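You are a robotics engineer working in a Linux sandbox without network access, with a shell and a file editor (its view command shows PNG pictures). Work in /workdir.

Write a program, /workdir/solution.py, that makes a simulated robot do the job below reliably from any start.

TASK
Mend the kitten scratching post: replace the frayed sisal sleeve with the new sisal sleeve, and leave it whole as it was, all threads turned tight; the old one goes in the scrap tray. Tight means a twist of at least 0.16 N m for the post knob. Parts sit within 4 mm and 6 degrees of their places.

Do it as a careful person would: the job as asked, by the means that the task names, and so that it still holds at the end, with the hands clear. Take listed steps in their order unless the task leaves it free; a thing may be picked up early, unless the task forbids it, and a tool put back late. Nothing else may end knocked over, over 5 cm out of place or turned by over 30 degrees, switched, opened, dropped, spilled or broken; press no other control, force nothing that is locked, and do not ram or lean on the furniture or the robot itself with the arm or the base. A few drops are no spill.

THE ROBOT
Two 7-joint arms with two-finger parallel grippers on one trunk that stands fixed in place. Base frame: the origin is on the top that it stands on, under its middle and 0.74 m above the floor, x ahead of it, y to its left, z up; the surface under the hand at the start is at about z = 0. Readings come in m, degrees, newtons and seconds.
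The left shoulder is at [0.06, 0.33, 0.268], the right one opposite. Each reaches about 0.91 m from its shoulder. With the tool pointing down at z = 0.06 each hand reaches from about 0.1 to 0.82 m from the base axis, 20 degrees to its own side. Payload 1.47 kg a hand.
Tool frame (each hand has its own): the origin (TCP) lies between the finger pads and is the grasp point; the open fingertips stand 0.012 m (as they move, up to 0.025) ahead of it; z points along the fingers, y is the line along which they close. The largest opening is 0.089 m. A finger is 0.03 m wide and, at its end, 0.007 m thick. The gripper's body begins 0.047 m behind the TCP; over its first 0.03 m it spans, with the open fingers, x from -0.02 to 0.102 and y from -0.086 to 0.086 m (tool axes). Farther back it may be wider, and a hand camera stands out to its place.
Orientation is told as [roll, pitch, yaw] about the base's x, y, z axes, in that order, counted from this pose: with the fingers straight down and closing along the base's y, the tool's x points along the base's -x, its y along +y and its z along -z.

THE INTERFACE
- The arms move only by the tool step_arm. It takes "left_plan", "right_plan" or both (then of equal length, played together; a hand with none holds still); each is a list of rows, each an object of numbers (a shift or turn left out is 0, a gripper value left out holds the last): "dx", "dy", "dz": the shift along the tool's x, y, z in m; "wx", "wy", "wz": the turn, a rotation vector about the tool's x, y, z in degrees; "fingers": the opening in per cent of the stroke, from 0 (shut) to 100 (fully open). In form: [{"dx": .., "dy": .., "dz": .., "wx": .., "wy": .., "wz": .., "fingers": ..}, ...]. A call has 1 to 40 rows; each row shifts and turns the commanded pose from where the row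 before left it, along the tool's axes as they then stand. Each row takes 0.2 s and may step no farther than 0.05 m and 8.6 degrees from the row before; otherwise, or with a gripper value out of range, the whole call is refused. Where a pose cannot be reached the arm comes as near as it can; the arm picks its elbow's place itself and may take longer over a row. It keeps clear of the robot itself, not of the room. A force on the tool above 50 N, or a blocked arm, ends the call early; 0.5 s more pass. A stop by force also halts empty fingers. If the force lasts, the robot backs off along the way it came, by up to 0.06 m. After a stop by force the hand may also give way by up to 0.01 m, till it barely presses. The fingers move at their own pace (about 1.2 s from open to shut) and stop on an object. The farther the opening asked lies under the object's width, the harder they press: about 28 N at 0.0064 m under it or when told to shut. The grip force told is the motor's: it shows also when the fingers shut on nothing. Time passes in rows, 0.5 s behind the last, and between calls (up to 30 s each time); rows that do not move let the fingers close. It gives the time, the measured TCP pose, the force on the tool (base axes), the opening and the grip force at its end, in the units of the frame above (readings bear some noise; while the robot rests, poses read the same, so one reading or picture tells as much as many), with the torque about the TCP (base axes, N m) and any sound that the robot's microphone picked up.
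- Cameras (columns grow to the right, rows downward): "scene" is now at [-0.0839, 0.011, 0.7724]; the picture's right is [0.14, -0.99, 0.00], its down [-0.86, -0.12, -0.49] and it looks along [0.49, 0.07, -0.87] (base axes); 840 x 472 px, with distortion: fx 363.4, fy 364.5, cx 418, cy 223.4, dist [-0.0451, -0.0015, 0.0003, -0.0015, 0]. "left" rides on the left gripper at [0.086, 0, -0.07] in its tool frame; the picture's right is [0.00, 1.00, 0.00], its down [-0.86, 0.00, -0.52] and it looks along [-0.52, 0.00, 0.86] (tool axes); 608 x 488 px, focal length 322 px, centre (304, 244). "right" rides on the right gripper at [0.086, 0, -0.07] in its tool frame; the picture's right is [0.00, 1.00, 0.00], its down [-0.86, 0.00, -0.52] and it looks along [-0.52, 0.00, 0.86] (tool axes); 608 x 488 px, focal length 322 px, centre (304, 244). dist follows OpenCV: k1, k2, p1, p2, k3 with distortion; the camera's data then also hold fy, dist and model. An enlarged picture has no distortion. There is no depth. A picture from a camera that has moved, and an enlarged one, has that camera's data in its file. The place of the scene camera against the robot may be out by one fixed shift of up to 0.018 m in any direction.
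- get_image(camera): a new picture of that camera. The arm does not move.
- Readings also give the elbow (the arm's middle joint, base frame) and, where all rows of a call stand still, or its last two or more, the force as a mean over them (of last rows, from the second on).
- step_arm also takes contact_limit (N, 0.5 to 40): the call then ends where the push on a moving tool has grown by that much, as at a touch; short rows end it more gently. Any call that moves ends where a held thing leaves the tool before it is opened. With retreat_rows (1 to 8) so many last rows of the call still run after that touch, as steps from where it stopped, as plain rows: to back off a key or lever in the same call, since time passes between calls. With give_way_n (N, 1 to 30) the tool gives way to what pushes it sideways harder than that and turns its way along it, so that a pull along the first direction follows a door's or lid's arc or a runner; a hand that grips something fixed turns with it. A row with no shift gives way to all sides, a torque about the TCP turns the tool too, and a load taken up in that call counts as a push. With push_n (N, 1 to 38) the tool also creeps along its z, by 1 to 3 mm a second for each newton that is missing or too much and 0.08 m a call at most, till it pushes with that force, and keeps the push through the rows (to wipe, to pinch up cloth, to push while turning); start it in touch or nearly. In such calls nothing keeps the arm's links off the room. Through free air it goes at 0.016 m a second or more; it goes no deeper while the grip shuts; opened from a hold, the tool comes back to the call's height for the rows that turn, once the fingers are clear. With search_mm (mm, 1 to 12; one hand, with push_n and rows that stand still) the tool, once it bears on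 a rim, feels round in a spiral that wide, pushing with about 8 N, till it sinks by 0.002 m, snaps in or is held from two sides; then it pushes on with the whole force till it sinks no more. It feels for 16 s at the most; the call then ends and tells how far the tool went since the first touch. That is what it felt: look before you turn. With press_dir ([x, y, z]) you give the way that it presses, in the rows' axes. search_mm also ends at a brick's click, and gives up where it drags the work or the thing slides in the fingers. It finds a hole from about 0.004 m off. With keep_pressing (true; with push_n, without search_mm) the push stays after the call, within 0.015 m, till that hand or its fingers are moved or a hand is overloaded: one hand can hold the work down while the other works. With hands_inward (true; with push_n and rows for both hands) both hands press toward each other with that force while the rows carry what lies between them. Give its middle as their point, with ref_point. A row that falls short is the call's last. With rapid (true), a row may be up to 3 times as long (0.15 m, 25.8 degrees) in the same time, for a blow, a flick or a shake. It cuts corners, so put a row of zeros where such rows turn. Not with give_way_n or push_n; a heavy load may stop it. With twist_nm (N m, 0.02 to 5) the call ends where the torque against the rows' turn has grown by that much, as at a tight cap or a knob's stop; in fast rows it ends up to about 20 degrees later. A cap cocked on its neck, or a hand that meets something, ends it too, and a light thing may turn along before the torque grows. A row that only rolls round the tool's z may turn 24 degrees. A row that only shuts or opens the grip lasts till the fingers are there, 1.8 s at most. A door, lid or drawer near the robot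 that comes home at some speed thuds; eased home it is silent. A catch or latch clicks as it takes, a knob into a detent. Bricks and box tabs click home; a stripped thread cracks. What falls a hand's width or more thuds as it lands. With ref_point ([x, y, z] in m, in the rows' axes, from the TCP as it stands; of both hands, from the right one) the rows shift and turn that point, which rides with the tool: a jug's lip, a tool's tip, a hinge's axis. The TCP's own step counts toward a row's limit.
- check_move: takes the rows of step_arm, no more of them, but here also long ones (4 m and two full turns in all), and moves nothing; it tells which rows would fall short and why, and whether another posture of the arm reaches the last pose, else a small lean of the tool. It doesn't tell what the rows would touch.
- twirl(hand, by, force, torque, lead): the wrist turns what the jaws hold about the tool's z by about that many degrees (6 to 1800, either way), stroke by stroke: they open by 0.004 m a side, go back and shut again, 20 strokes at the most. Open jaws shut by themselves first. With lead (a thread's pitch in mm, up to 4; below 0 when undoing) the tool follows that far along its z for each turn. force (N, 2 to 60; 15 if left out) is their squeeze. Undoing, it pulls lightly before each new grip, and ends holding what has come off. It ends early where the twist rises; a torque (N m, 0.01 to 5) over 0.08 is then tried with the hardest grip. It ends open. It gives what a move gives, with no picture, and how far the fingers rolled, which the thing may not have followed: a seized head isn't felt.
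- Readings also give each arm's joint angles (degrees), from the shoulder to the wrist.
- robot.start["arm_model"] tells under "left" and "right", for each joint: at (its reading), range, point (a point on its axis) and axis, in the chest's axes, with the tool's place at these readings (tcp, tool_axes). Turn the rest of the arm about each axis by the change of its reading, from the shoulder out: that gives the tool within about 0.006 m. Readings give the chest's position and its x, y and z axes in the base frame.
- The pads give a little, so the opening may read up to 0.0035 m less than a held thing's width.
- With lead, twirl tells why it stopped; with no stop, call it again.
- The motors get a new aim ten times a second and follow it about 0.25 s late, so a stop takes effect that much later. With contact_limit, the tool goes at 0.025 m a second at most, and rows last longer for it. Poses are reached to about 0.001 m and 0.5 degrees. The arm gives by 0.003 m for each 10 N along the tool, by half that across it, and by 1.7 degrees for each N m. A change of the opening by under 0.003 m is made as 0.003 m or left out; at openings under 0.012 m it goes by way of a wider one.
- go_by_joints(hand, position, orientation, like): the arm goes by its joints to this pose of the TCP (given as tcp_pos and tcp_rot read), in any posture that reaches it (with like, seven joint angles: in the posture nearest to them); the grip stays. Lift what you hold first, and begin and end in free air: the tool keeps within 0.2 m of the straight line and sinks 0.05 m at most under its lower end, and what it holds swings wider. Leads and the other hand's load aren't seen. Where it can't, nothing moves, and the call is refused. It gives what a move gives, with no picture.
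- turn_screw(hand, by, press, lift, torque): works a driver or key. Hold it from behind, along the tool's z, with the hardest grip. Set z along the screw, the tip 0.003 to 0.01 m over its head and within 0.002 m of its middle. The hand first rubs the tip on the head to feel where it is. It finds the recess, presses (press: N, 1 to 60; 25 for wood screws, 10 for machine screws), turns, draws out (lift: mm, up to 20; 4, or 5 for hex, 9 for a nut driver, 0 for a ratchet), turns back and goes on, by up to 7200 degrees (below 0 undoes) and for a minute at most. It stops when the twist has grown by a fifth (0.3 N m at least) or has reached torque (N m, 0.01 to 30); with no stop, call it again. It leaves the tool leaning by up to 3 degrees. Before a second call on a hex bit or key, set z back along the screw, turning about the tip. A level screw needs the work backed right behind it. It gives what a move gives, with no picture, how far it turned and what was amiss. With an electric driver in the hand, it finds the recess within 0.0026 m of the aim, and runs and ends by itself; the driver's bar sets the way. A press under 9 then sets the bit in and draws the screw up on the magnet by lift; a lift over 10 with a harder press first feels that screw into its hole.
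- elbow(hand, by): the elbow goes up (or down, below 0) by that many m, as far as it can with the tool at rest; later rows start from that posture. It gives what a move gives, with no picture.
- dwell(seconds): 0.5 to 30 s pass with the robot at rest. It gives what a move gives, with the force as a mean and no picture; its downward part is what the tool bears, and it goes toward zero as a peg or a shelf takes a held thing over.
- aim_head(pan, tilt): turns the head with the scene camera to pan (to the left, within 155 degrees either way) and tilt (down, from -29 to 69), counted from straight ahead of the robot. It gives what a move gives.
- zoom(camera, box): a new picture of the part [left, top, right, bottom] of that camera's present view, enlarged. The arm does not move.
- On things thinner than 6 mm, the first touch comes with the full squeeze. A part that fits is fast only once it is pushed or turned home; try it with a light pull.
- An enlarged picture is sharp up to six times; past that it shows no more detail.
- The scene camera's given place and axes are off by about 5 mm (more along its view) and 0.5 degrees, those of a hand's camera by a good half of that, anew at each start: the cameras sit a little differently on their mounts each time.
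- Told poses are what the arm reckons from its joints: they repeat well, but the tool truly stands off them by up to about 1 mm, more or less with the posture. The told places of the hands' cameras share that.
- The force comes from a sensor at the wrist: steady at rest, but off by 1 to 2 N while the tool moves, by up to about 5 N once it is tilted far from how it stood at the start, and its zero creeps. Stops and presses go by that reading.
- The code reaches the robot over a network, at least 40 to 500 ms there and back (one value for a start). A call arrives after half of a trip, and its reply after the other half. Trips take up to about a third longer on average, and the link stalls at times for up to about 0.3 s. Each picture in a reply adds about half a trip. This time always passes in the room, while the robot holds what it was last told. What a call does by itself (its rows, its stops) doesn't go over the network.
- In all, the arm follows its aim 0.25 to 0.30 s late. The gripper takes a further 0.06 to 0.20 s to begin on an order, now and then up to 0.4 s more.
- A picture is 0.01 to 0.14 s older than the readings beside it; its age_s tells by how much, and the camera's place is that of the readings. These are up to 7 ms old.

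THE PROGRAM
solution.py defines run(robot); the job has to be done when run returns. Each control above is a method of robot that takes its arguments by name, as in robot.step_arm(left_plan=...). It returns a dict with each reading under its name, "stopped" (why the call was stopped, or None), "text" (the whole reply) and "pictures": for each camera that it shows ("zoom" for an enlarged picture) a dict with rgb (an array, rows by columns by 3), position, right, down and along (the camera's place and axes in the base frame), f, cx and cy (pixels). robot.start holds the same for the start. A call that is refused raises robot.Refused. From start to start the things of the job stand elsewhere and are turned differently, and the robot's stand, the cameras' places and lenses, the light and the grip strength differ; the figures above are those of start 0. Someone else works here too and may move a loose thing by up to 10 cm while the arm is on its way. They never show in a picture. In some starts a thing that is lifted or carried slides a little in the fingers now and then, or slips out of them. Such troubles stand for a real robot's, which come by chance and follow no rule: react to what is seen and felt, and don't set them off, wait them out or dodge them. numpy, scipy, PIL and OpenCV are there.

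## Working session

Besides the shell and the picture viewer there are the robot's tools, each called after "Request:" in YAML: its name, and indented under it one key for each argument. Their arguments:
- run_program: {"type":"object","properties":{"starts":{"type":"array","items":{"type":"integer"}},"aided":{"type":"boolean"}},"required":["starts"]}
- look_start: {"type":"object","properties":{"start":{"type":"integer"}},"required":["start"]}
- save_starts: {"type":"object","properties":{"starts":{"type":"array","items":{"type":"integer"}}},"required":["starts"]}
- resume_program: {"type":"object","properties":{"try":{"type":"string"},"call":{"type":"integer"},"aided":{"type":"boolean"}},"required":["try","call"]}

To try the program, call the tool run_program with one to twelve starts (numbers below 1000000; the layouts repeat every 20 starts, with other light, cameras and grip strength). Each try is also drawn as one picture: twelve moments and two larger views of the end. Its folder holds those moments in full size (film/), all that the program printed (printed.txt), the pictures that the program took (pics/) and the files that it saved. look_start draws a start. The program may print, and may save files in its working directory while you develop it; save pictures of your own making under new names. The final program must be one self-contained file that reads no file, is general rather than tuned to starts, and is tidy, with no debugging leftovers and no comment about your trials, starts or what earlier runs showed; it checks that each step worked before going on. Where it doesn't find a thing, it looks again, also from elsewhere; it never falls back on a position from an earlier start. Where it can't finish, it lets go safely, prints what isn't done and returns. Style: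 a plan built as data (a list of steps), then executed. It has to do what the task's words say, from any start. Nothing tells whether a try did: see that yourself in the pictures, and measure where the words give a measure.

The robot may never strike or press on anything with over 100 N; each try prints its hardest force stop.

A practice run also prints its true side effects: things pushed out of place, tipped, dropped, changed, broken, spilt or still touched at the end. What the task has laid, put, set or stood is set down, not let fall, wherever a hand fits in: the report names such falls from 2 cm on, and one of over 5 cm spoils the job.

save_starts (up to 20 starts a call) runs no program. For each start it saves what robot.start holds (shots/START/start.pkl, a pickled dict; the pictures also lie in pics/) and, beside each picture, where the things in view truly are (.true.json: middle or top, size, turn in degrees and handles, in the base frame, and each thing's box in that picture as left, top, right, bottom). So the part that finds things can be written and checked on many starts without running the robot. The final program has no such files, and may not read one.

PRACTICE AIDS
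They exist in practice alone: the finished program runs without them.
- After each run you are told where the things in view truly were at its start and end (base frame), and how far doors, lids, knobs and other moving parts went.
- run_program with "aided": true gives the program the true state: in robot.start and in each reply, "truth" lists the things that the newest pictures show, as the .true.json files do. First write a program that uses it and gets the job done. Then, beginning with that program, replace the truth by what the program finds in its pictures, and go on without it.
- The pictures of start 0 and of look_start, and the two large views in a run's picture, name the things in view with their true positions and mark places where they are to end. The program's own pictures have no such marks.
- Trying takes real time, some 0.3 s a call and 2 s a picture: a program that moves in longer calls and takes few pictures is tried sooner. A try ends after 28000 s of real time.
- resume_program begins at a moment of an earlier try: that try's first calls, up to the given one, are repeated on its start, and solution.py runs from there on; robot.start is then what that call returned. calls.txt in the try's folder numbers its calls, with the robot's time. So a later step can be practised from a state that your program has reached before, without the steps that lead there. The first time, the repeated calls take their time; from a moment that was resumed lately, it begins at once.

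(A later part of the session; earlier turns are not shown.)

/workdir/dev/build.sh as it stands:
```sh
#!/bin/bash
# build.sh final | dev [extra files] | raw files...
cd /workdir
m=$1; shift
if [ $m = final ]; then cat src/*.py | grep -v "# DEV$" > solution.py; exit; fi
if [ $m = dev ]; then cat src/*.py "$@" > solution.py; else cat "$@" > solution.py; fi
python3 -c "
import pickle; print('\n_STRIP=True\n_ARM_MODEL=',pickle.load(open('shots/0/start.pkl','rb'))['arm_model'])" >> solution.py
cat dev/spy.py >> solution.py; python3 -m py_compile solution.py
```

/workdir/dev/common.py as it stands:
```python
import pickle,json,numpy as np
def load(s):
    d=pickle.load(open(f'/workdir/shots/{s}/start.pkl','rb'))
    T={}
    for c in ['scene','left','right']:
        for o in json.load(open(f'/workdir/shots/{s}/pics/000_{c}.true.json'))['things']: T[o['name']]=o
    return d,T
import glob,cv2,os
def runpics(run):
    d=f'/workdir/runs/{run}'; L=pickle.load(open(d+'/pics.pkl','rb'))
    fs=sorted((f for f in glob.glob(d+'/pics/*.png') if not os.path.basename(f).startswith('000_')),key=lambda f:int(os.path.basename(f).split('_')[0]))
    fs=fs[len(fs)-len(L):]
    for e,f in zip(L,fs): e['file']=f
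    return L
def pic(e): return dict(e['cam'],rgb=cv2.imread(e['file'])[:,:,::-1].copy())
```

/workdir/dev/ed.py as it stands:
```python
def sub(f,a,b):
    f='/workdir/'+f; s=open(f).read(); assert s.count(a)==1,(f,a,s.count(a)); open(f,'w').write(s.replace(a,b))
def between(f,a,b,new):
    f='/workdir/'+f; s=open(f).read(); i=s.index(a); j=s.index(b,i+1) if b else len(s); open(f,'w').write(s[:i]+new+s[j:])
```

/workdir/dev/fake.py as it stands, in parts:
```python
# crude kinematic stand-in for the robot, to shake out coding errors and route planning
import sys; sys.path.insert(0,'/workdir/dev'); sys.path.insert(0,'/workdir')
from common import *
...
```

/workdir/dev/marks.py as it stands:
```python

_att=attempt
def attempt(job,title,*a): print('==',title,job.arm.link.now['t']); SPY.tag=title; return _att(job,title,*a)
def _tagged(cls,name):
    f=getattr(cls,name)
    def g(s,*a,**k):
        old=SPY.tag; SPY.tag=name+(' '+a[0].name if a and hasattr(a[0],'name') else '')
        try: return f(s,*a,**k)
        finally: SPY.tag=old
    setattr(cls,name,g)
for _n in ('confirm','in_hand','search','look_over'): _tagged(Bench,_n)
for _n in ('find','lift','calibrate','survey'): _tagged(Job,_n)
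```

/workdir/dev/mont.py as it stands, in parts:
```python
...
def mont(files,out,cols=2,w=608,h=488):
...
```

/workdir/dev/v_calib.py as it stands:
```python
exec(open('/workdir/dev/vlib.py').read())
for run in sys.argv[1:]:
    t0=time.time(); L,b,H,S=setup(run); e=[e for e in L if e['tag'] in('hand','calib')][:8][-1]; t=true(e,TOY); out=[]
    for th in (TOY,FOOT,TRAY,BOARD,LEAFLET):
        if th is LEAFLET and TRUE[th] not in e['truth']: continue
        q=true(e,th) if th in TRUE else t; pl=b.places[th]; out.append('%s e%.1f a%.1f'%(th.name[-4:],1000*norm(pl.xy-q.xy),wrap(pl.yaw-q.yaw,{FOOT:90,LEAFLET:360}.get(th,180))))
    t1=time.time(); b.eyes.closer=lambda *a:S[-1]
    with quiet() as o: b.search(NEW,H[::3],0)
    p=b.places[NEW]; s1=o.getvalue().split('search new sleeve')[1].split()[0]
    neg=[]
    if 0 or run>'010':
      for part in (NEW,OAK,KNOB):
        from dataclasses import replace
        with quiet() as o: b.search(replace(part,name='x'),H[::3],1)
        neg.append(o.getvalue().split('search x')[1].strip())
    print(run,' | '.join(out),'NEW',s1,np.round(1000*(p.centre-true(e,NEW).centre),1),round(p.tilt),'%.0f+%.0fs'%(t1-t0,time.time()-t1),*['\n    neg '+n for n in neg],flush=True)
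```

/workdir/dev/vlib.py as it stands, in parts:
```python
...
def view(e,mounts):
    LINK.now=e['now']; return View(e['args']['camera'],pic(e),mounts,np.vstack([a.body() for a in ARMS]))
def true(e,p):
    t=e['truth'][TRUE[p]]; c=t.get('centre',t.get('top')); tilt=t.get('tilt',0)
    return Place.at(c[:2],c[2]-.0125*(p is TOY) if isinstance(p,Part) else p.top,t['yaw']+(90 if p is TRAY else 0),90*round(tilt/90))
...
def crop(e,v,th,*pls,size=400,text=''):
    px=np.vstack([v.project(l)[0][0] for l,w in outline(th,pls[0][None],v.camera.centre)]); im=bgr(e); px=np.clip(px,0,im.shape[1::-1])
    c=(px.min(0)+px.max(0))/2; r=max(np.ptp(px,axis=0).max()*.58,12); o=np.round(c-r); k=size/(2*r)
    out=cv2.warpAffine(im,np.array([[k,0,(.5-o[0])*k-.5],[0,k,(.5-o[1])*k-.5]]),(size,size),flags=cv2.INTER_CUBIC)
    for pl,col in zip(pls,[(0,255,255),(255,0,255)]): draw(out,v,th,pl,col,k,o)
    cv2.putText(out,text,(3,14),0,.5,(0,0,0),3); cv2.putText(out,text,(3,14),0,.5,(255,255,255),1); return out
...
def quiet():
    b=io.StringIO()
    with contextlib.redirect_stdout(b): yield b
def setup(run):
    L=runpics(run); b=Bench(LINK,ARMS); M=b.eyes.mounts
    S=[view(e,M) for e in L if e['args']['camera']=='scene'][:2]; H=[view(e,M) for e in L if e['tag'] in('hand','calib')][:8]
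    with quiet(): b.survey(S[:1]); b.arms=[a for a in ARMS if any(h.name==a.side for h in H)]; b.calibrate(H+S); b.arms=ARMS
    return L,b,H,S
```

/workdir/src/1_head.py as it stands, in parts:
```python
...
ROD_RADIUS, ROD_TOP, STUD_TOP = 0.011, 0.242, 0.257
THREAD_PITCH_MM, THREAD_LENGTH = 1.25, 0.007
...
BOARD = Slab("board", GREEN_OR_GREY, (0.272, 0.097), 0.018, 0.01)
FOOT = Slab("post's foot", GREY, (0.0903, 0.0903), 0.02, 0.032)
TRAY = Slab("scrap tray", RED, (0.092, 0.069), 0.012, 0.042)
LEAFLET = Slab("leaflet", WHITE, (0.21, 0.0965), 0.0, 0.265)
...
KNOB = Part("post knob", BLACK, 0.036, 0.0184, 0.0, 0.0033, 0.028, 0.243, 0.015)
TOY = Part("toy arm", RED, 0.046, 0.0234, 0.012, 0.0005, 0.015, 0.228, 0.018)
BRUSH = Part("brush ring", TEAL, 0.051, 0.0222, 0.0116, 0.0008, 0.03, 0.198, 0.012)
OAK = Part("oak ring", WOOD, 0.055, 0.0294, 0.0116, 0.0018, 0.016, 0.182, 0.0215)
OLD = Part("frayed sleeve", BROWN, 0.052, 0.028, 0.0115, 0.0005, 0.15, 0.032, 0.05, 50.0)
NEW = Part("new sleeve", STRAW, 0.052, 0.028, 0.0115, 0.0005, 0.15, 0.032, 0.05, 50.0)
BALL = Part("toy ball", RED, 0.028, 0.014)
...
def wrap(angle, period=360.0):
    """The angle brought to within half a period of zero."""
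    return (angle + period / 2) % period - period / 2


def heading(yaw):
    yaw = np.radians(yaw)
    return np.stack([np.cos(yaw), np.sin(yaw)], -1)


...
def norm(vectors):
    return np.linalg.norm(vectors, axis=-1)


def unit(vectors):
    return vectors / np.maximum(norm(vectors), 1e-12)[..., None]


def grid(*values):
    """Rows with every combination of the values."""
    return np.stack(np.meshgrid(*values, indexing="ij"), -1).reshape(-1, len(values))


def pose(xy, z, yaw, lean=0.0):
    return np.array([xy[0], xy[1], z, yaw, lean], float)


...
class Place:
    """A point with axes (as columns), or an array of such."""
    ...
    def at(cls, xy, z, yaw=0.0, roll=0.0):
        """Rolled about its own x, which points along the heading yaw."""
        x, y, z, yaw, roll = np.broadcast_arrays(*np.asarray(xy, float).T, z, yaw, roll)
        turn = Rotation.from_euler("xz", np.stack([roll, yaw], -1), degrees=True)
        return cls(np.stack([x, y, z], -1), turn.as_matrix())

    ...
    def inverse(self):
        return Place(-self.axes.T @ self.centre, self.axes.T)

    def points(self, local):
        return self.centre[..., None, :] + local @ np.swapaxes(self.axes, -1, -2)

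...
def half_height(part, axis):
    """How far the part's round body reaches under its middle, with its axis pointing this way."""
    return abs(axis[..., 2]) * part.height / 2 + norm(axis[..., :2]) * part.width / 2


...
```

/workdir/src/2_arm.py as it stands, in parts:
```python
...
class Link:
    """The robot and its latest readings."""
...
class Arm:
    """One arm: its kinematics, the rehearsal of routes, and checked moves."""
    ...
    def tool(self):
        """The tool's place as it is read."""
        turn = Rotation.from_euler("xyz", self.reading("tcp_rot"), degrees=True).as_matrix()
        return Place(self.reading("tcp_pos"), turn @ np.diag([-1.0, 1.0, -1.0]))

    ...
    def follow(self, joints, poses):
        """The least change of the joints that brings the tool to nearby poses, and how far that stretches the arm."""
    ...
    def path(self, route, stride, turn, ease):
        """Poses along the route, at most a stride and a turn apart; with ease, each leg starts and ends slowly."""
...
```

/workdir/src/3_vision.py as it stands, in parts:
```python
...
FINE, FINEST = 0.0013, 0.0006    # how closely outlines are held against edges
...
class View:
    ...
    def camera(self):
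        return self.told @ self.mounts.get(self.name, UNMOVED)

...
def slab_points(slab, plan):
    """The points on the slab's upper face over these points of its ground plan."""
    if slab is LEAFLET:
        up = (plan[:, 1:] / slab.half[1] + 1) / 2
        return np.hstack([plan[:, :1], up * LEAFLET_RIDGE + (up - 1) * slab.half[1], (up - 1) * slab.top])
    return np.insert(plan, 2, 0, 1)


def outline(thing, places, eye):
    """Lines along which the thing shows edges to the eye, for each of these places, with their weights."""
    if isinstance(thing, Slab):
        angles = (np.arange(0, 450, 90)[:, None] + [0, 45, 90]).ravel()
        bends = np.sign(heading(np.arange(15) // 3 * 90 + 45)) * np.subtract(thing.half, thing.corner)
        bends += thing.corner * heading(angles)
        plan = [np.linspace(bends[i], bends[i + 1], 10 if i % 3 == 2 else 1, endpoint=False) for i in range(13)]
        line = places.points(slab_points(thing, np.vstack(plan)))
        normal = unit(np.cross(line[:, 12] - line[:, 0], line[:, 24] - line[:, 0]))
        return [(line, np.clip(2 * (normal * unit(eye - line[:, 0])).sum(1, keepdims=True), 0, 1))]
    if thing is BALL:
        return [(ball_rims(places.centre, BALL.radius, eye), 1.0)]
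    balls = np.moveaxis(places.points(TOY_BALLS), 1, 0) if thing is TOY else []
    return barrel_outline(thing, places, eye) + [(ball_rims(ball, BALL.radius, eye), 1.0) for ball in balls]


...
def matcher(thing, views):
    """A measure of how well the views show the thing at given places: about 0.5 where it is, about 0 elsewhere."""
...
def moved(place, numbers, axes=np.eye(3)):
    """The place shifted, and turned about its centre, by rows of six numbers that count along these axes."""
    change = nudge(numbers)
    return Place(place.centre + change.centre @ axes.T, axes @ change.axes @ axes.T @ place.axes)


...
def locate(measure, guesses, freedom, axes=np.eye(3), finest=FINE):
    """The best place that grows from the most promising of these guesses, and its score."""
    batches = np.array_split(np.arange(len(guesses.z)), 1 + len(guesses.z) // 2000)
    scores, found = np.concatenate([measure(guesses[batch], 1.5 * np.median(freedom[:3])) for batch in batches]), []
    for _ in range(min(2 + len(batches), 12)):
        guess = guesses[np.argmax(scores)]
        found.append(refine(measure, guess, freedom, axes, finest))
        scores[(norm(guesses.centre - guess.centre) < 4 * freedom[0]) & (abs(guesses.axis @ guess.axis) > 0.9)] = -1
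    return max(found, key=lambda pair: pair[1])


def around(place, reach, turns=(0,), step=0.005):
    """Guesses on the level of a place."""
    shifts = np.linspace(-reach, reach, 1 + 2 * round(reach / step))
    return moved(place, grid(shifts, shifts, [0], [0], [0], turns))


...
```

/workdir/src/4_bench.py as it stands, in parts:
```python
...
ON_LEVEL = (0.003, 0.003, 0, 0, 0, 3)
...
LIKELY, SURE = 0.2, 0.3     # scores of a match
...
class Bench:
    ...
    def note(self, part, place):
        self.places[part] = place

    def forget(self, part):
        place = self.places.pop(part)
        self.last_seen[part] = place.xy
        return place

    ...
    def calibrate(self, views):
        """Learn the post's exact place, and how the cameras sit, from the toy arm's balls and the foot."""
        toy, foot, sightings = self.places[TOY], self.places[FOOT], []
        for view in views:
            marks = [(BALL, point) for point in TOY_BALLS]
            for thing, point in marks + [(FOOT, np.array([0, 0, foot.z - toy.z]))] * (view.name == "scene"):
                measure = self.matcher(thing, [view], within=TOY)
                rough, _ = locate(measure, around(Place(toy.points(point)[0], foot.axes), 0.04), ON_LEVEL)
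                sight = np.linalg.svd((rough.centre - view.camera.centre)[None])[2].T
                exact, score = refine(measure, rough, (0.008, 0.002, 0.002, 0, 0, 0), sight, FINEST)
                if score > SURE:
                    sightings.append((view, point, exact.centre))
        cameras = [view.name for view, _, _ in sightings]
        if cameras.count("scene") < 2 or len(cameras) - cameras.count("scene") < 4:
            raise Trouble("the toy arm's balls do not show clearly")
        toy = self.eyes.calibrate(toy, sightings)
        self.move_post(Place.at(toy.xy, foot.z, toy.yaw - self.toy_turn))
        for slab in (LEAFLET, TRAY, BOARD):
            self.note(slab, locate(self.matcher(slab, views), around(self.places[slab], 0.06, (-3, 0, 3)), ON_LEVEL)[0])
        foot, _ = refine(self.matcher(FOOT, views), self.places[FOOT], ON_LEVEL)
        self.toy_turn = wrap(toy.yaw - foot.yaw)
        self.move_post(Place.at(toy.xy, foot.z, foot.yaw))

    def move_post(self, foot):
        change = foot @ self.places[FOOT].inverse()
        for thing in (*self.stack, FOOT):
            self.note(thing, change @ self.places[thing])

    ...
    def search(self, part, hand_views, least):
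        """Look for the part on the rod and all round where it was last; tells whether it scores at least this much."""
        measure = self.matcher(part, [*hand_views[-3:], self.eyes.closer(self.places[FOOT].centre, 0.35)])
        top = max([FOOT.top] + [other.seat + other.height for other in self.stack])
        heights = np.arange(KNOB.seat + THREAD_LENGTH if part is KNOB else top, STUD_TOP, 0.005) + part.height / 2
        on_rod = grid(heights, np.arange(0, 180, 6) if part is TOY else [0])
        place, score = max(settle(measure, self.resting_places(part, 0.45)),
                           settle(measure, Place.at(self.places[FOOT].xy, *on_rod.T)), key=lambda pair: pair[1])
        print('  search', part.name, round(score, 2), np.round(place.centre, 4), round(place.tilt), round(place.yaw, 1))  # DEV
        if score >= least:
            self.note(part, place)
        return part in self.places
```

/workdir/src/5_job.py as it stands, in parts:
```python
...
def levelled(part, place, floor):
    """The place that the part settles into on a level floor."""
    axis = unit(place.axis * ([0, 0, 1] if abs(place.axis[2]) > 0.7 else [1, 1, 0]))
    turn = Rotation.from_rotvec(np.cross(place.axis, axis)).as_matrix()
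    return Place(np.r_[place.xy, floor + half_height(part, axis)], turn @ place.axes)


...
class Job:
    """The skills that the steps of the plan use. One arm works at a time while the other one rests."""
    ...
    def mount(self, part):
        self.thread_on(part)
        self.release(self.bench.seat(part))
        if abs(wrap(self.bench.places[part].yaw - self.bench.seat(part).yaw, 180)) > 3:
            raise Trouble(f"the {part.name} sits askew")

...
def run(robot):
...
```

Request:
run_program:
  starts: [0,1,5,9]
  aided: true

```text
start 0: the program ran to its end; ended at 64 s after 34 calls; force stops 0; side effects: none; picture: runs/015_start0/film.png
truly, at the start (base frame, m): new sisal sleeve middle [0.214, 0.248, 0.085], turned -9.0 degrees; oak ring middle [0.29, 0.07, 0.19], turned -90.0 degrees; grooming brush ring middle [0.29, 0.07, 0.213], turned -90.0 degrees; toy arm middle [0.29, 0.07, 0.248], turned -90.0 degrees; post knob middle [0.29, 0.07, 0.257], turned -90.0 degrees; frayed sisal sleeve middle [0.29, 0.07, 0.107], turned -90.0 degrees; scrap tray inside top [0.29, -0.128, 0.014], turned -90.0 degrees; kitten post foot middle [0.29, 0.07, 0.133], turned -90.0 degrees
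truly, at the end (base frame, m): new sisal sleeve middle [0.214, 0.248, 0.085], turned -9.0 degrees; oak ring middle [0.29, 0.07, 0.19], turned -90.0 degrees; grooming brush ring middle [0.29, 0.07, 0.213], turned -90.0 degrees; toy arm middle [0.29, 0.07, 0.248], turned -90.0 degrees; post knob middle [0.29, 0.07, 0.257], turned -90.0 degrees; frayed sisal sleeve middle [0.29, 0.07, 0.107], turned -90.0 degrees; scrap tray inside top [0.29, -0.128, 0.014], turned -90.0 degrees; kitten post foot middle [0.29, 0.07, 0.133], turned -90.0 degrees; mending board middle [0.29, 0.07, 0.005], turned -90.0 degrees; scratching post leaflet middle [0.562, 0.068, 0.133], turned -81.0 degrees
CRASH Traceback (most recent call last):
cv2.error: OpenCV(4.12.0) /io/opencv/modules/imgproc/src/imgwarp.cpp:1703: error: (-215:Assertion failed) !_map1.empty() in function 'remap' real 78 s

start 1: the program ran to its end; ended at 75 s after 34 calls; force stops 0; side effects: none; picture: runs/015_start1/film.png
truly, at the start (base frame, m): new sisal sleeve middle [0.248, 0.255, 0.085], turned 156.0 degrees; oak ring middle [0.29, 0.07, 0.19], turned -90.0 degrees; grooming brush ring middle [0.29, 0.07, 0.213], turned -90.0 degrees; toy arm middle [0.29, 0.07, 0.248], turned -90.0 degrees; post knob middle [0.29, 0.07, 0.257], turned -90.0 degrees; frayed sisal sleeve middle [0.29, 0.07, 0.107], turned -90.0 degrees; scrap tray inside top [0.29, -0.128, 0.014], turned -90.0 degrees; scratching post leaflet middle [0.591, 0.112, 0.133], turned -97.0 degrees; scrap tray middle [0.29, -0.128, 0.026], turned -90.0 degrees
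truly, at the end (base frame, m): new sisal sleeve middle [0.248, 0.255, 0.085], turned 156.0 degrees; oak ring middle [0.29, 0.07, 0.19], turned -90.0 degrees; grooming brush ring middle [0.29, 0.07, 0.213], turned -90.0 degrees; toy arm middle [0.29, 0.07, 0.248], turned -90.0 degrees; post knob middle [0.29, 0.07, 0.257], turned -90.0 degrees; frayed sisal sleeve middle [0.29, 0.07, 0.107], turned -90.0 degrees; scrap tray inside top [0.29, -0.128, 0.014], turned -90.0 degrees; kitten post foot middle [0.29, 0.07, 0.133], turned -90.0 degrees; mending board middle [0.29, 0.07, 0.005], turned -90.0 degrees
CRASH Traceback (most recent call last):
cv2.error: OpenCV(4.12.0) /io/opencv/modules/imgproc/src/imgwarp.cpp:1703: error: (-215:Assertion failed) !_map1.empty() in function 'remap' real 82 s

start 5: the program ran to its end; ended at 63 s after 34 calls; force stops 0; side effects: none; picture: runs/015_start5/film.png
truly, at the start (base frame, m): new sisal sleeve middle [0.23, 0.224, 0.085], turned -173.0 degrees; oak ring middle [0.29, 0.07, 0.19], turned -90.0 degrees; grooming brush ring middle [0.29, 0.07, 0.213], turned -90.0 degrees; toy arm middle [0.29, 0.07, 0.248], turned -90.0 degrees; post knob middle [0.29, 0.07, 0.257], turned -90.0 degrees; frayed sisal sleeve middle [0.29, 0.07, 0.107], turned -90.0 degrees; scrap tray inside top [0.29, -0.128, 0.014], turned -90.0 degrees
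truly, at the end (base frame, m): new sisal sleeve middle [0.23, 0.224, 0.085], turned -173.0 degrees; oak ring middle [0.29, 0.07, 0.19], turned -90.0 degrees; grooming brush ring middle [0.29, 0.07, 0.213], turned -90.0 degrees; toy arm middle [0.29, 0.07, 0.248], turned -90.0 degrees; post knob middle [0.29, 0.07, 0.257], turned -90.0 degrees; frayed sisal sleeve middle [0.29, 0.07, 0.107], turned -90.0 degrees; scrap tray inside top [0.29, -0.128, 0.014], turned -90.0 degrees; kitten post foot middle [0.29, 0.07, 0.133], turned -90.0 degrees; mending board middle [0.29, 0.07, 0.005], turned -90.0 degrees
CRASH Traceback (most recent call last):
cv2.error: OpenCV(4.12.0) /io/opencv/modules/imgproc/src/imgwarp.cpp:1703: error: (-215:Assertion failed) !_map1.empty() in function 'remap' real 74 s

start 9: the program ran to its end; ended at 62 s after 34 calls; force stops 0; side effects: none; picture: runs/015_start9/film.png
truly, at the start (base frame, m): new sisal sleeve middle [0.634, -0.017, 0.085], turned -119.0 degrees; oak ring middle [0.47, 0.01, 0.19], turned 180.0 degrees; grooming brush ring middle [0.47, 0.01, 0.213], turned -180.0 degrees; toy arm middle [0.47, 0.01, 0.248], turned -180.0 degrees; post knob middle [0.47, 0.01, 0.257], turned -180.0 degrees; frayed sisal sleeve middle [0.47, 0.01, 0.107], turned -180.0 degrees; scrap tray inside top [0.272, 0.01, 0.014], turned 180.0 degrees; scratching post leaflet middle [0.39, -0.331, 0.133], turned -179.0 degrees
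truly, at the end (base frame, m): new sisal sleeve middle [0.634, -0.017, 0.085], turned -119.0 degrees; oak ring middle [0.47, 0.01, 0.19], turned 180.0 degrees; grooming brush ring middle [0.47, 0.01, 0.213], turned -180.0 degrees; toy arm middle [0.47, 0.01, 0.248], turned -180.0 degrees; post knob middle [0.47, 0.01, 0.257], turned -180.0 degrees; frayed sisal sleeve middle [0.47, 0.01, 0.107], turned -180.0 degrees; scrap tray inside top [0.272, 0.01, 0.014], turned 180.0 degrees; kitten post foot middle [0.47, 0.01, 0.133], turned 180.0 degrees; mending board middle [0.47, 0.01, 0.005], turned -180.0 degrees
CRASH Traceback (most recent call last):
cv2.error: OpenCV(4.12.0) /io/opencv/modules/imgproc/src/imgwarp.cpp:1703: error: (-215:Assertion failed) !_map1.empty() in function 'remap' real 78 s
```

```bash
cd /workdir && cat > /tmp/e.py <<'E'
import sys; sys.path.insert(0,'/workdir/dev')
from ed import *
sub('src/4_bench.py','np.arange(KNOB.seat + THREAD_LENGTH if part is KNOB else top, STUD_TOP, 0.005)','np.arange(KNOB.seat if part is KNOB else min(top, ROD_TOP), STUD_TOP, 0.004)')
E
python3 /tmp/e.py; cat dev/fake.py; grep "survey\|recheck\|calibrated" runs/015_start9/log.txt | grep -v pic | cut -c1-220
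```

```text
# crude kinematic stand-in for the robot, to shake out coding errors and route planning
import sys; sys.path.insert(0,'/workdir/dev'); sys.path.insert(0,'/workdir')
from common import *
import solution as S
from solution import *
class Fake:
    class Refused(Exception): pass
    def __init__(s,st):
        s.start,s.T=load(st); s.now=dict(s.start); t=s.T['toy arm']; c=np.array(t['centre'][:2]); s.post=c
        s.T.setdefault('scrap tray inside',dict(centre=[*(c+.198*heading(t['yaw'])),.026],yaw=t['yaw']))
        s.T.setdefault('scratching post leaflet',dict(centre=[*(c+.27*heading(t['yaw']+90)),.026],yaw=t['yaw']))
        s.T.setdefault('new sisal sleeve',dict(centre=[*(c-.17*heading(t['yaw'])),.085],yaw=t['yaw'],tilt=0))
        for p in (KNOB,BRUSH,OAK,OLD): s.T.setdefault(TRUE[p],dict(centre=[*c,p.seat+p.height/2],yaw=t['yaw'],tilt=0))
        s.link=Link(s); s.link.now=s.now; s.A={h:Arm(s.link,h) for h in('left','right')}; s.held=None; s.n=0
    def get_image(s,camera,**k): return {'pictures':s.start['pictures']}
    zoom=get_image
    def check_move(s,**k): return {'text':'ok'}
    def grab(s,h):
        a=s.A[h]
        p=min((p for p in TRUE if isinstance(p,Part)),key=lambda p:abs(norm(np.array(s.T[TRUE[p]]['centre'])-[0,0,.0125*(p is TOY)]-a.tool.centre)-p.grip))
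        s.held=(p,a.tool.inverse()@Place.at(s.T[TRUE[p]]['centre'][:2],s.T[TRUE[p]]['centre'][2]-.0125*(p is TOY),s.T[TRUE[p]]['yaw'])); s.now[h+'_width']=p.width; s.now[h+'_grasp_force']=25
    def twirl(s,hand,by,**k):
        if by<0: s.grab(hand)
        else: s.held=None
        return dict(s.now,stopped='come off, rose to the torque')
    def step_arm(s,contact_limit=None,**k):
        (h,rows),=k.items(); h=h[:-5]; a=s.A[h]
        for r in rows:
            if 'fingers' in r:
                w=r['fingers']*.00089
                if len(r)==1 and w<s.now[h+'_width']: s.grab(h)
                else: s.now[h+'_width']=w; s.held=None; s.now[h+'_grasp_force']=0
            g=lambda *n:np.array([r.get(x,0) for x in n],float)
            t=a.tool@Place(g('dx','dy','dz'),Rotation.from_rotvec(g('wx','wy','wz'),degrees=True).as_matrix())
            s.now[h+'_tcp_pos']=t.centre; s.now[h+'_tcp_rot']=Rotation.from_matrix(t.axes@np.diag([-1,1,-1])).as_euler('xyz',degrees=True)
            a.aim=t; q,m=a.follow(a.joints,a.pose[None]); s.now[h+'_joint angles']=np.degrees(q[0]); s.now['t']=round(s.now['t']+.2,1)
            if s.held:
                p,gr=s.held; q=t@gr; s.T[TRUE[p]]=dict(centre=list(q.centre+[0,0,.0125*(p is TOY)]),yaw=q.yaw,tilt=0)
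                fl=p.seat+(.007 if p is KNOB else 0) if norm(q.xy-s.post)<.01 else .014 if p is OLD else 0
                if contact_limit and q.z-half_height(p,q.axis)<fl: return dict(s.now,stopped='as was asked')
        return dict(s.now,stopped=None)
if __name__=='__main__':
    import io,contextlib,time
    tr=Job.travel
    def travel(s,*a,**k):
        g=tr(s,*a,**k); print('  go',s.arm.side[0],np.round(g,2).tolist()); return g
    Job.travel=travel
    for st in map(int,sys.argv[2:]):
        b=io.StringIO(); t0=time.time(); f=Fake(st)
        try:
            with contextlib.redirect_stdout(b): S._run(f)
        finally: print(st,'\n'.join(l for l in b.getvalue().split('\n') if l and (sys.argv[1]=='v' and not l.startswith(('  inh','  spo')) or not l.startswith(('  ','==')))),f.now['t'],round(time.time()-t0))
  survey leaflet [ 0.409 -0.356] -178.5 0.28
  survey scrap tray [ 0.266 -0.005] 89.3 0.6
  survey toy arm [ 0.486 -0.007] -0.2 0.4
  survey post's foot [ 0.467 -0.006] 0.3 0.37
  survey board [ 0.495 -0.007] 0.1 0.24
  recheck 0.19 0.29 3.2 1.8 0.0 | 0.0 0.0 -1.4
  recheck 0.55 0.56 -0.0 0.3 0.0 | 0.0 0.0 0.5
  recheck 0.33 0.36 0.3 0.5 0.0 | 0.0 0.0 -0.6
  calibrated 19 [0.6 1.6 8.9] [-0.0005, 0.0004, 0.0026, 0.0942, 0.1862, 0.1703, 0.001, -0.0004, 0.0031, -0.12, 0.1895, -0.0112, -0.0171, 0.0054, 0.0245, 0.2227, 0.2533, -0.1491]
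  recheck 0.47 0.49 -1.2 0.1 2.6 | 0.0 0.1 -3.6
```

```bash
cd /workdir && cat > /tmp/c.py <<'E'
exec(open('/workdir/dev/vlib.py').read())
L=runpics('015_start9'); print([e['tag'] for e in L]); e=L[2]; v=view(e,{}); t=true(e,TOY)
q,s=locate(matcher(FOOT,[v]),around(Place.at(t.xy,.032,t.yaw),.04),ON_LEVEL); print(q.xy,s)
q2,s=locate(matcher(TOY,[v]),around(t,.04),ON_LEVEL); print(q2.xy,s)
mont([crop(e,v,FOOT,q,size=500),crop(e,v,TOY,q2,size=500)],'/tmp/m.png',2,500,500)
E
python3 /tmp/c.py
```

```text
['find the post, the tray and the leaflet', 'look_over', 'measure the post and the cameras', 'measure the post and the cameras', 'measure the post and the cameras', 'measure the post and the cameras', 'measure the post and the cameras', 'measure the post and the cameras', 'measure the post and the cameras', 'measure the post and the cameras', 'measure the post and the cameras', 'search new sleeve']
[ 0.468 -0.005] 0.2233909335990789
[ 0.485 -0.007] 0.3459514066485376
```

View /tmp/m.png

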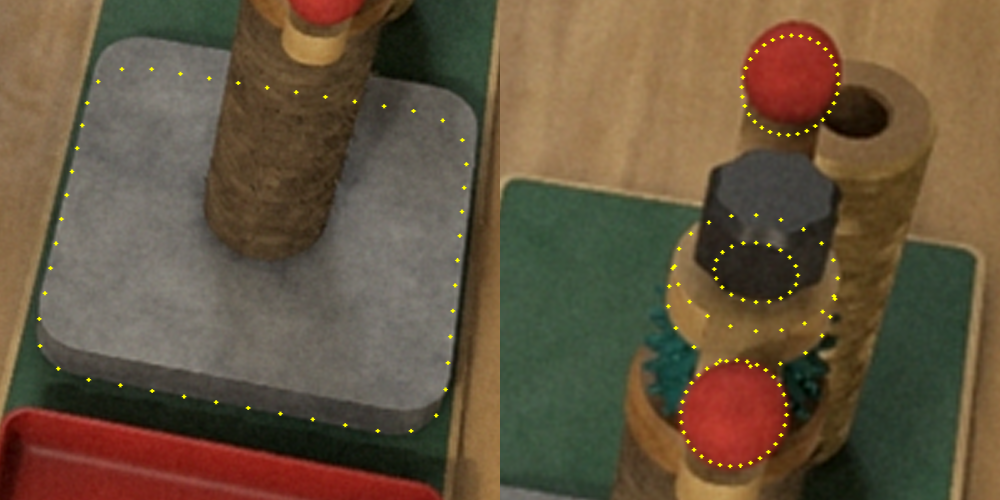

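```bash
cd /workdir && cat > /tmp/e.py <<'E'
import sys; sys.path.insert(0,'/workdir/dev')
from ed import *
f='src/3_vision.py'
between(f,'def outline(','    if thing is BALL:','''def slab_outline(slab, places, eye):
    """The line round a slab's upper face and, for the foot, the one round its base."""
    quarter, bend = np.divmod(np.arange(14), 3)
    bends = np.sign(heading(90 * quarter + 45)) * np.subtract(slab.half, slab.corner) + slab.corner * heading(90 * quarter + 45 * bend)
    plan = np.vstack([np.linspace(bends[i], bends[i + 1], 10 if bend[i] == 2 else 1, endpoint=False) for i in range(13)])
    top = places.points(slab_points(slab, plan))
    normal, sight = unit(np.cross(top[:, 12] - top[:, 0], top[:, 24] - top[:, 0])), unit(eye - top[:, 1:])
    lines = [(top, np.clip(2 * (normal[:, None] * sight).sum(2), 0, 1))]
    if slab is FOOT:
        outward = unit(np.cross(np.diff(top, axis=1), [0, 0, 1]))
        lines.append((top - [0, 0, FOOT.top - BOARD.top], np.clip(4 * (outward * sight).sum(2), 0, 1)))
    return lines


def outline(thing, places, eye):
    """Lines along which the thing shows edges to the eye, for each of these places, with their weights."""
    if isinstance(thing, Slab):
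        return slab_outline(thing, places, eye)
''')
f='src/4_bench.py'
between(f,'                rough, _ = locate','                if score > SURE','''                rough = Place(toy.points(point)[0], foot.axes)
                sight, aside = np.linalg.svd((rough.centre - view.camera.centre)[None])[2].T, np.arange(-0.039, 0.04, 0.003)
                guesses = moved(rough, grid(aside[::4], aside, aside, [0], [0], [0]), sight)
                exact, score = locate(measure, guesses, (0.006, 0.002, 0.002, 0, 0, 0), sight, FINEST)
''')
sub('src/3_vision.py','range(min(2 + len(batches), 12))','range(min(3 + len(batches) // 5, 12))')
sub('src/3_vision.py','< 4 * freedom[0])','< 4 * np.median(freedom[:3]))')
E
python3 /tmp/e.py
cat > dev/truth_bench.py <<'E'

TRUE={KNOB:'post knob',TOY:'toy arm',BRUSH:'grooming brush ring',OAK:'oak ring',OLD:'frayed sisal sleeve',NEW:'new sisal sleeve',TRAY:'scrap tray inside',LEAFLET:'scratching post leaflet'}
class Bench(Bench):
    def __init__(s,link,arms): super().__init__(link,arms); s.eyes=s; s.R=link.robot
    def hand(s,*a): return None
    closer=glance=calibrate=look_over=hand
    def survey(s,v):
        for p in TRUE:
            if p is not NEW: s.places[p]=s.R.P[p]
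        t=s.places[TOY]; s.places[FOOT]=Place.at(t.xy,FOOT.top,t.yaw); s.places[BOARD]=Place.at(t.xy,BOARD.top,t.yaw)
    def confirm(s,p,arm):
        q=s.R.P[p]
        if norm(q.centre-s.places[p].centre)>.015: print('MOVED',p.name); s.forget(p); return False
        s.places[p]=q; return True
    def in_hand(s,p,g,f,arm): return g
    def search(s,p,views,least): s.places[p]=s.R.P[p]; return True
    def height_off(s,p,arm): return 0
_att=attempt
def attempt(job,title,*a): print('==',title); return _att(job,title,*a)
E
cat > dev/fake.py <<'E'
# crude kinematic stand-in for the robot, to shake out coding errors and route planning.  fake.py v|q starts...
exec(open('/workdir/dev/vlib.py').read()); exec(open('/workdir/dev/truth_bench.py').read())
class Fake:
    class Refused(Exception): pass
    def __init__(s,st):
        s.start,s.T=load(st); s.now=dict(s.start); t=s.T['toy arm']; c=np.array(t['centre'][:2]); s.post=c
        s.T.setdefault('scrap tray inside',dict(centre=[*(c+.198*heading(t['yaw'])),.026],yaw=t['yaw']))
        s.T.setdefault('scratching post leaflet',dict(centre=[*(c+.27*heading(t['yaw']+90)),.026],yaw=t['yaw']))
        s.T.setdefault('new sisal sleeve',dict(centre=[*(c-.17*heading(t['yaw'])),.085],yaw=t['yaw'],tilt=0))
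        for p in (KNOB,BRUSH,OAK,OLD): s.T.setdefault(TRUE[p],dict(centre=[*c,p.seat+p.height/2],yaw=t['yaw'],tilt=0))
        s.P={p:true(dict(truth=s.T),p) for p in TRUE}
        s.link=Link(s); s.link.now=s.now; s.A={h:Arm(s.link,h) for h in('left','right')}; s.held=None; s.hook=lambda:None
    def check_move(s,**k): return {'text':'ok'}
    def grab(s,h):
        a=s.A[h]; p=min((p for p in TRUE if isinstance(p,Part)),key=lambda p:abs(norm(s.P[p].centre-a.tool.centre)-p.grip))
        s.held=(p,a.tool.inverse()@s.P[p]); s.now[h+'_width']=p.width; s.now[h+'_grasp_force']=25
    def twirl(s,hand,by,**k):
        if by<0: s.grab(hand)
        else: s.held=None; s.P[KNOB]=Place.at(s.post,.257); s.now[hand+'_tcp_pos']=np.r_[s.post,.272]
        return dict(s.now,stopped='come off, rose to the torque')
    def step_arm(s,contact_limit=None,give_way_n=None,**k):
        (h,rows),=k.items(); h=h[:-5]; a=s.A[h]
        for r in rows:
            if 'fingers' in r:
                w=r['fingers']*.00089
                if len(r)==1 and w<s.now[h+'_width']-.001: s.grab(h)
                else:
                    if s.held and norm(s.P[s.held[0]].xy-s.post)>.01: p=s.held[0]; s.P[p]=levelled(p,s.P[p],.014*(norm(s.P[p].xy-s.P[TRAY].xy)<.05))
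                    s.now[h+'_width']=w; s.held=None; s.now[h+'_grasp_force']=0
            g=lambda *n:np.array([r.get(x,0) for x in n],float)
            t=a.tool@Place(g('dx','dy','dz'),Rotation.from_rotvec(g('wx','wy','wz'),degrees=True).as_matrix())
            s.now[h+'_tcp_pos']=t.centre; s.now[h+'_tcp_rot']=Rotation.from_matrix(t.axes@np.diag([-1,1,-1])).as_euler('xyz',degrees=True)
            a.aim=t; q,m=a.follow(a.joints,a.pose[None]); s.now[h+'_joint angles']=np.degrees(q[0]); s.now['t']=round(s.now['t']+.2,1)
            if s.held:
                p,gr=s.held; q=s.P[p]=t@gr
                if s.hook(): s.held=None; s.now[h+'_width']=.02; return dict(s.now,stopped='left the tool')
                fl=p.seat+(.007 if p is KNOB else 0) if norm(q.xy-s.post)<.01 else .014 if norm(q.xy-s.P[TRAY].xy)<.05 else 0
                d=fl-q.z+half_height(p,q.axis)
                if contact_limit and d>0:
                    s.now[h+'_tcp_pos']=t.centre+[0,0,d]; s.P[p]=a.tool@gr; return dict(s.now,stopped='as was asked')
        return dict(s.now,stopped=None)
_tr=Job.travel
def travel(s,*a,**k):
    g=_tr(s,*a,**k); print('  go',s.arm.side[0],np.round(g,2).tolist()); return g
Job.travel=travel
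if sys.argv[0].endswith('fake.py'):
    for st in map(int,sys.argv[2:]):
        t0=time.time(); f=Fake(st)
        try:
            with quiet() as b: run(f)
        finally: print(st,'\n'.join(l for l in b.getvalue().split('\n') if l and (sys.argv[1]=='v' or not l.startswith(('  ','==')))),f.now['t'],round(time.time()-t0))
E
export OMP_NUM_THREADS=1 OPENBLAS_NUM_THREADS=1; sed -i "s/if 0 or run>'010'/if 0/" dev/v_calib.py; sed -i 's/    with quiet(): b.survey/    with quiet() as b.said: b.survey/' dev/vlib.py; sed -i "s/,flush=True)/,b.said.getvalue().split('calibrated')[1][:20],np.round(1000*b.eyes.mounts['scene'].centre,1),flush=True)/" dev/v_calib.py
python3 dev/v_calib.py 011_start1 011_start2 011_start9 012_start3 009_start9 > /tmp/o1 & python3 dev/fake.py q 0 3 9 > /tmp/o2; wait; cat /tmp/o1 /tmp/o2
```

```text
011_start1  arm e0.3 a-1.6 | foot e0.3 a-0.3 | tray e0.6 a0.4 | oard e0.9 a0.2 | flet e2.2 a-0.4 NEW 0.47 [ 0.3  2.5 -0. ] 0 9+8s  22 [0.5 1.3 5.1] [- [-0.4  1.6 -5.7]
011_start2  arm e0.1 a-0.2 | foot e0.1 a0.4 | tray e1.1 a0.1 | oard e1.7 a0.4 | flet e5.0 a0.0 NEW 0.52 [-0.5  1.5 -0. ] 0 9+7s  22 [0.4 1.  2.4] [- [ 0.1 -5.   1.1]
011_start9  arm e0.4 a0.2 | foot e0.4 a-0.2 | tray e1.0 a-0.2 | oard e1.4 a0.1 | flet e1.9 a-0.2 NEW 0.5 [ 0.8  0.1 -0. ] 0 8+9s  22 [0.4 1.2 6.2] [- [-17.2   3.1  11.3]
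012_start3  arm e0.3 a-0.3 | foot e0.3 a-0.2 | tray e1.0 a-0.5 | oard e0.6 a-0.4 | flet e6.3 a0.4 NEW 0.47 [-0.3  0.5 -0. ] 0 11+7s  22 [0.5 1.7 4.8] [- [13.   3.6 -9.7]
009_start9  arm e0.6 a-0.2 | foot e0.6 a-0.2 | tray e1.5 a-0.6 | oard e1.9 a-0.1 | flet e2.0 a-0.4 NEW 0.54 [ 0.8  0.5 -0. ] 0 6+7s  11 [0.4 1.  4.8] [0 [-16.9   4.7  10.7]
0 put the new sleeve on: the new sleeve sits askew
put the new sleeve on: the new sleeve sits askew
put the new sleeve on: the new sleeve sits askew
put the new sleeve on: the new sleeve sits askew
put the new sleeve on: the new sleeve sits askew
Not done: put the new sleeve on; put the oak ring back; put the brush ring back; put the toy arm back; screw the post knob on tight; take the hands clear 332.8 15
3 put the new sleeve on: the new sleeve sits askew
put the new sleeve on: the new sleeve sits askew
put the new sleeve on: the new sleeve sits askew
put the new sleeve on: the new sleeve sits askew
put the new sleeve on: the new sleeve sits askew
Not done: put the new sleeve on; put the oak ring back; put the brush ring back; put the toy arm back; screw the post knob on tight; take the hands clear 339.0 19
9 put the new sleeve on: the new sleeve sits askew
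put the new sleeve on: the new sleeve sits askew
put the new sleeve on: the new sleeve sits askew
put the new sleeve on: the new sleeve sits askew
put the new sleeve on: the new sleeve sits askew
Not done: put the new sleeve on; put the oak ring back; put the brush ring back; put the toy arm back; screw the post knob on tight; take the hands clear 342.4 19
```

```bash
cd /workdir && cat > /tmp/e.py <<'E'
import sys; sys.path.insert(0,'/workdir/dev')
from ed import *
sub('src/4_bench.py','''        self.move_post(Place.at(toy.xy, foot.z, foot.yaw))
''','''        self.move_post(Place.at(toy.xy, foot.z, foot.yaw))
        self.note(TOY, toy)
''')
sub('src/5_job.py','if abs(wrap(self.bench.places[part].yaw -','if part is TOY and abs(wrap(self.bench.places[part].yaw -')
E
python3 /tmp/e.py; export OMP_NUM_THREADS=1 OPENBLAS_NUM_THREADS=1; python3 dev/fake.py q 0 9; dev/build.sh dev dev/marks.py
cat > dev/sm.sh <<'E'
#!/bin/bash
# sm.sh run : step-level summary
grep -v "^   #\|^      T\|^  survey" /workdir/runs/$1/log.txt | sed 's/^  //; s/-0\.0 /0 /g; s/ 0\.0 / 0 /g; s/ -*0\.0$/ 0/; s/recheck/rc/; s/  */ /g' | cut -c1-110 | awk '/^==/{printf "\n%s:",$0; next} {printf " {%s}",$0}'; echo
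E
chmod +x dev/sm.sh
```

```text
0 The scratching post is mended. 293.6 14
9 The scratching post is mended. 294.6 17
```

Request:
run_program:
  starts: [0,1,9]
  aided: true

```text
start 0: the program ran to its end; ended at 610 s after 231 calls; force stops 0; side effects: none; picture: runs/016_start0/film.png
truly, at the start (base frame, m): new sisal sleeve middle [0.214, 0.248, 0.085], turned -9.0 degrees; oak ring middle [0.29, 0.07, 0.19], turned -90.0 degrees; grooming brush ring middle [0.29, 0.07, 0.213], turned -90.0 degrees; toy arm middle [0.29, 0.07, 0.248], turned -90.0 degrees; post knob middle [0.29, 0.07, 0.257], turned -90.0 degrees; frayed sisal sleeve middle [0.29, 0.07, 0.107], turned -90.0 degrees; scrap tray inside top [0.29, -0.128, 0.014], turned -90.0 degrees; kitten post foot middle [0.29, 0.07, 0.133], turned -90.0 degrees
truly, at the end (base frame, m): new sisal sleeve middle [0.214, 0.248, 0.085], turned -9.0 degrees; oak ring middle [0.44, -0.229, 0.008], turned -98.0 degrees; grooming brush ring middle [0.6, -0.289, 0.015], turned -162.0 degrees; toy arm middle [0.38, -0.31, 0.02], turned 180.0 degrees; post knob middle [0.521, -0.288, 0.014], turned -44.0 degrees; frayed sisal sleeve middle [0.275, -0.118, 0.054], turned -91.0 degrees; scrap tray inside top [0.289, -0.128, 0.014], turned -90.0 degrees
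lay the frayed sleeve in the scrap tray: the frayed sleeve did not come to rest at the right height
lay the frayed sleeve in the scrap tray: the frayed sleeve did not come to rest at the right height
lay the frayed sleeve in the scrap tray: the frayed sleeve did not come to rest at the right height
lay the frayed sleeve in the scrap tray: the frayed sleeve did not come to rest at the right height
lay the frayed sleeve in the scrap tray: the frayed sleeve did not stay where it was put
Not done: lay the frayed sleeve in the scrap tray; put the new sleeve on; put the oak ring back; put the brush ring back; put the toy arm back; screw the post knob on tight; take the hands clear real 720 s

start 1: the program ran to its end; ended at 896 s after 248 calls; force stops 0; side effects: none; picture: runs/016_start1/film.png
truly, at the start (base frame, m): new sisal sleeve middle [0.248, 0.255, 0.085], turned 156.0 degrees; oak ring middle [0.29, 0.07, 0.19], turned -90.0 degrees; grooming brush ring middle [0.29, 0.07, 0.213], turned -90.0 degrees; toy arm middle [0.29, 0.07, 0.248], turned -90.0 degrees; post knob middle [0.29, 0.07, 0.257], turned -90.0 degrees; frayed sisal sleeve middle [0.29, 0.07, 0.107], turned -90.0 degrees; scrap tray inside top [0.29, -0.128, 0.014], turned -90.0 degrees; scratching post leaflet middle [0.591, 0.112, 0.133], turned -97.0 degrees; scrap tray middle [0.29, -0.128, 0.026], turned -90.0 degrees
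truly, at the end (base frame, m): new sisal sleeve middle [0.29, 0.071, 0.107], turned 155.0 degrees; oak ring middle [0.291, 0.07, 0.19], turned 21.0 degrees; grooming brush ring middle [0.291, 0.07, 0.213], turned -126.0 degrees; toy arm middle [0.291, 0.07, 0.248], turned 90.0 degrees; post knob middle [0.29, 0.07, 0.257], turned 45.0 degrees; frayed sisal sleeve middle [0.289, -0.128, 0.04], turned 90.0 degrees; scrap tray inside top [0.29, -0.128, 0.014], turned -90.0 degrees
The scratching post is mended. real 1013 s

start 9: the program ran to its end; ended at 667 s after 240 calls; force stops 0; side effects: none; picture: runs/016_start9/film.png
truly, at the start (base frame, m): new sisal sleeve middle [0.634, -0.017, 0.085], turned -119.0 degrees; oak ring middle [0.47, 0.01, 0.19], turned 180.0 degrees; grooming brush ring middle [0.47, 0.01, 0.213], turned -180.0 degrees; toy arm middle [0.47, 0.01, 0.248], turned -180.0 degrees; post knob middle [0.47, 0.01, 0.257], turned -180.0 degrees; frayed sisal sleeve middle [0.47, 0.01, 0.107], turned -180.0 degrees; scrap tray inside top [0.272, 0.01, 0.014], turned 180.0 degrees; scratching post leaflet middle [0.39, -0.331, 0.133], turned -179.0 degrees
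truly, at the end (base frame, m): new sisal sleeve middle [0.47, 0.011, 0.107], turned -134.0 degrees; oak ring middle [0.631, 0.202, 0.008], turned -153.0 degrees; grooming brush ring middle [0.419, 0.228, 0.015], turned 144.0 degrees; toy arm middle [0.54, 0.268, 0.02], turned -135.0 degrees; post knob middle [0.539, 0.168, 0.014], turned -96.0 degrees; frayed sisal sleeve middle [0.282, 0.008, 0.04], turned 172.0 degrees; scrap tray inside top [0.272, 0.01, 0.014], turned -180.0 degrees
put the new sleeve on: the part has left the fingers
put the oak ring back: the fingers do not hold the oak ring
put the oak ring back: the fingers met something on their way to the oak ring
put the oak ring back: the fingers met something on their way to the oak ring
put the oak ring back: the fingers met something on their way to the oak ring
put the oak ring back: the fingers met something on their way to the oak ring
Not done: put the oak ring back; put the brush ring back; put the toy arm back; screw the post knob on tight; take the hands clear real 748 s
```

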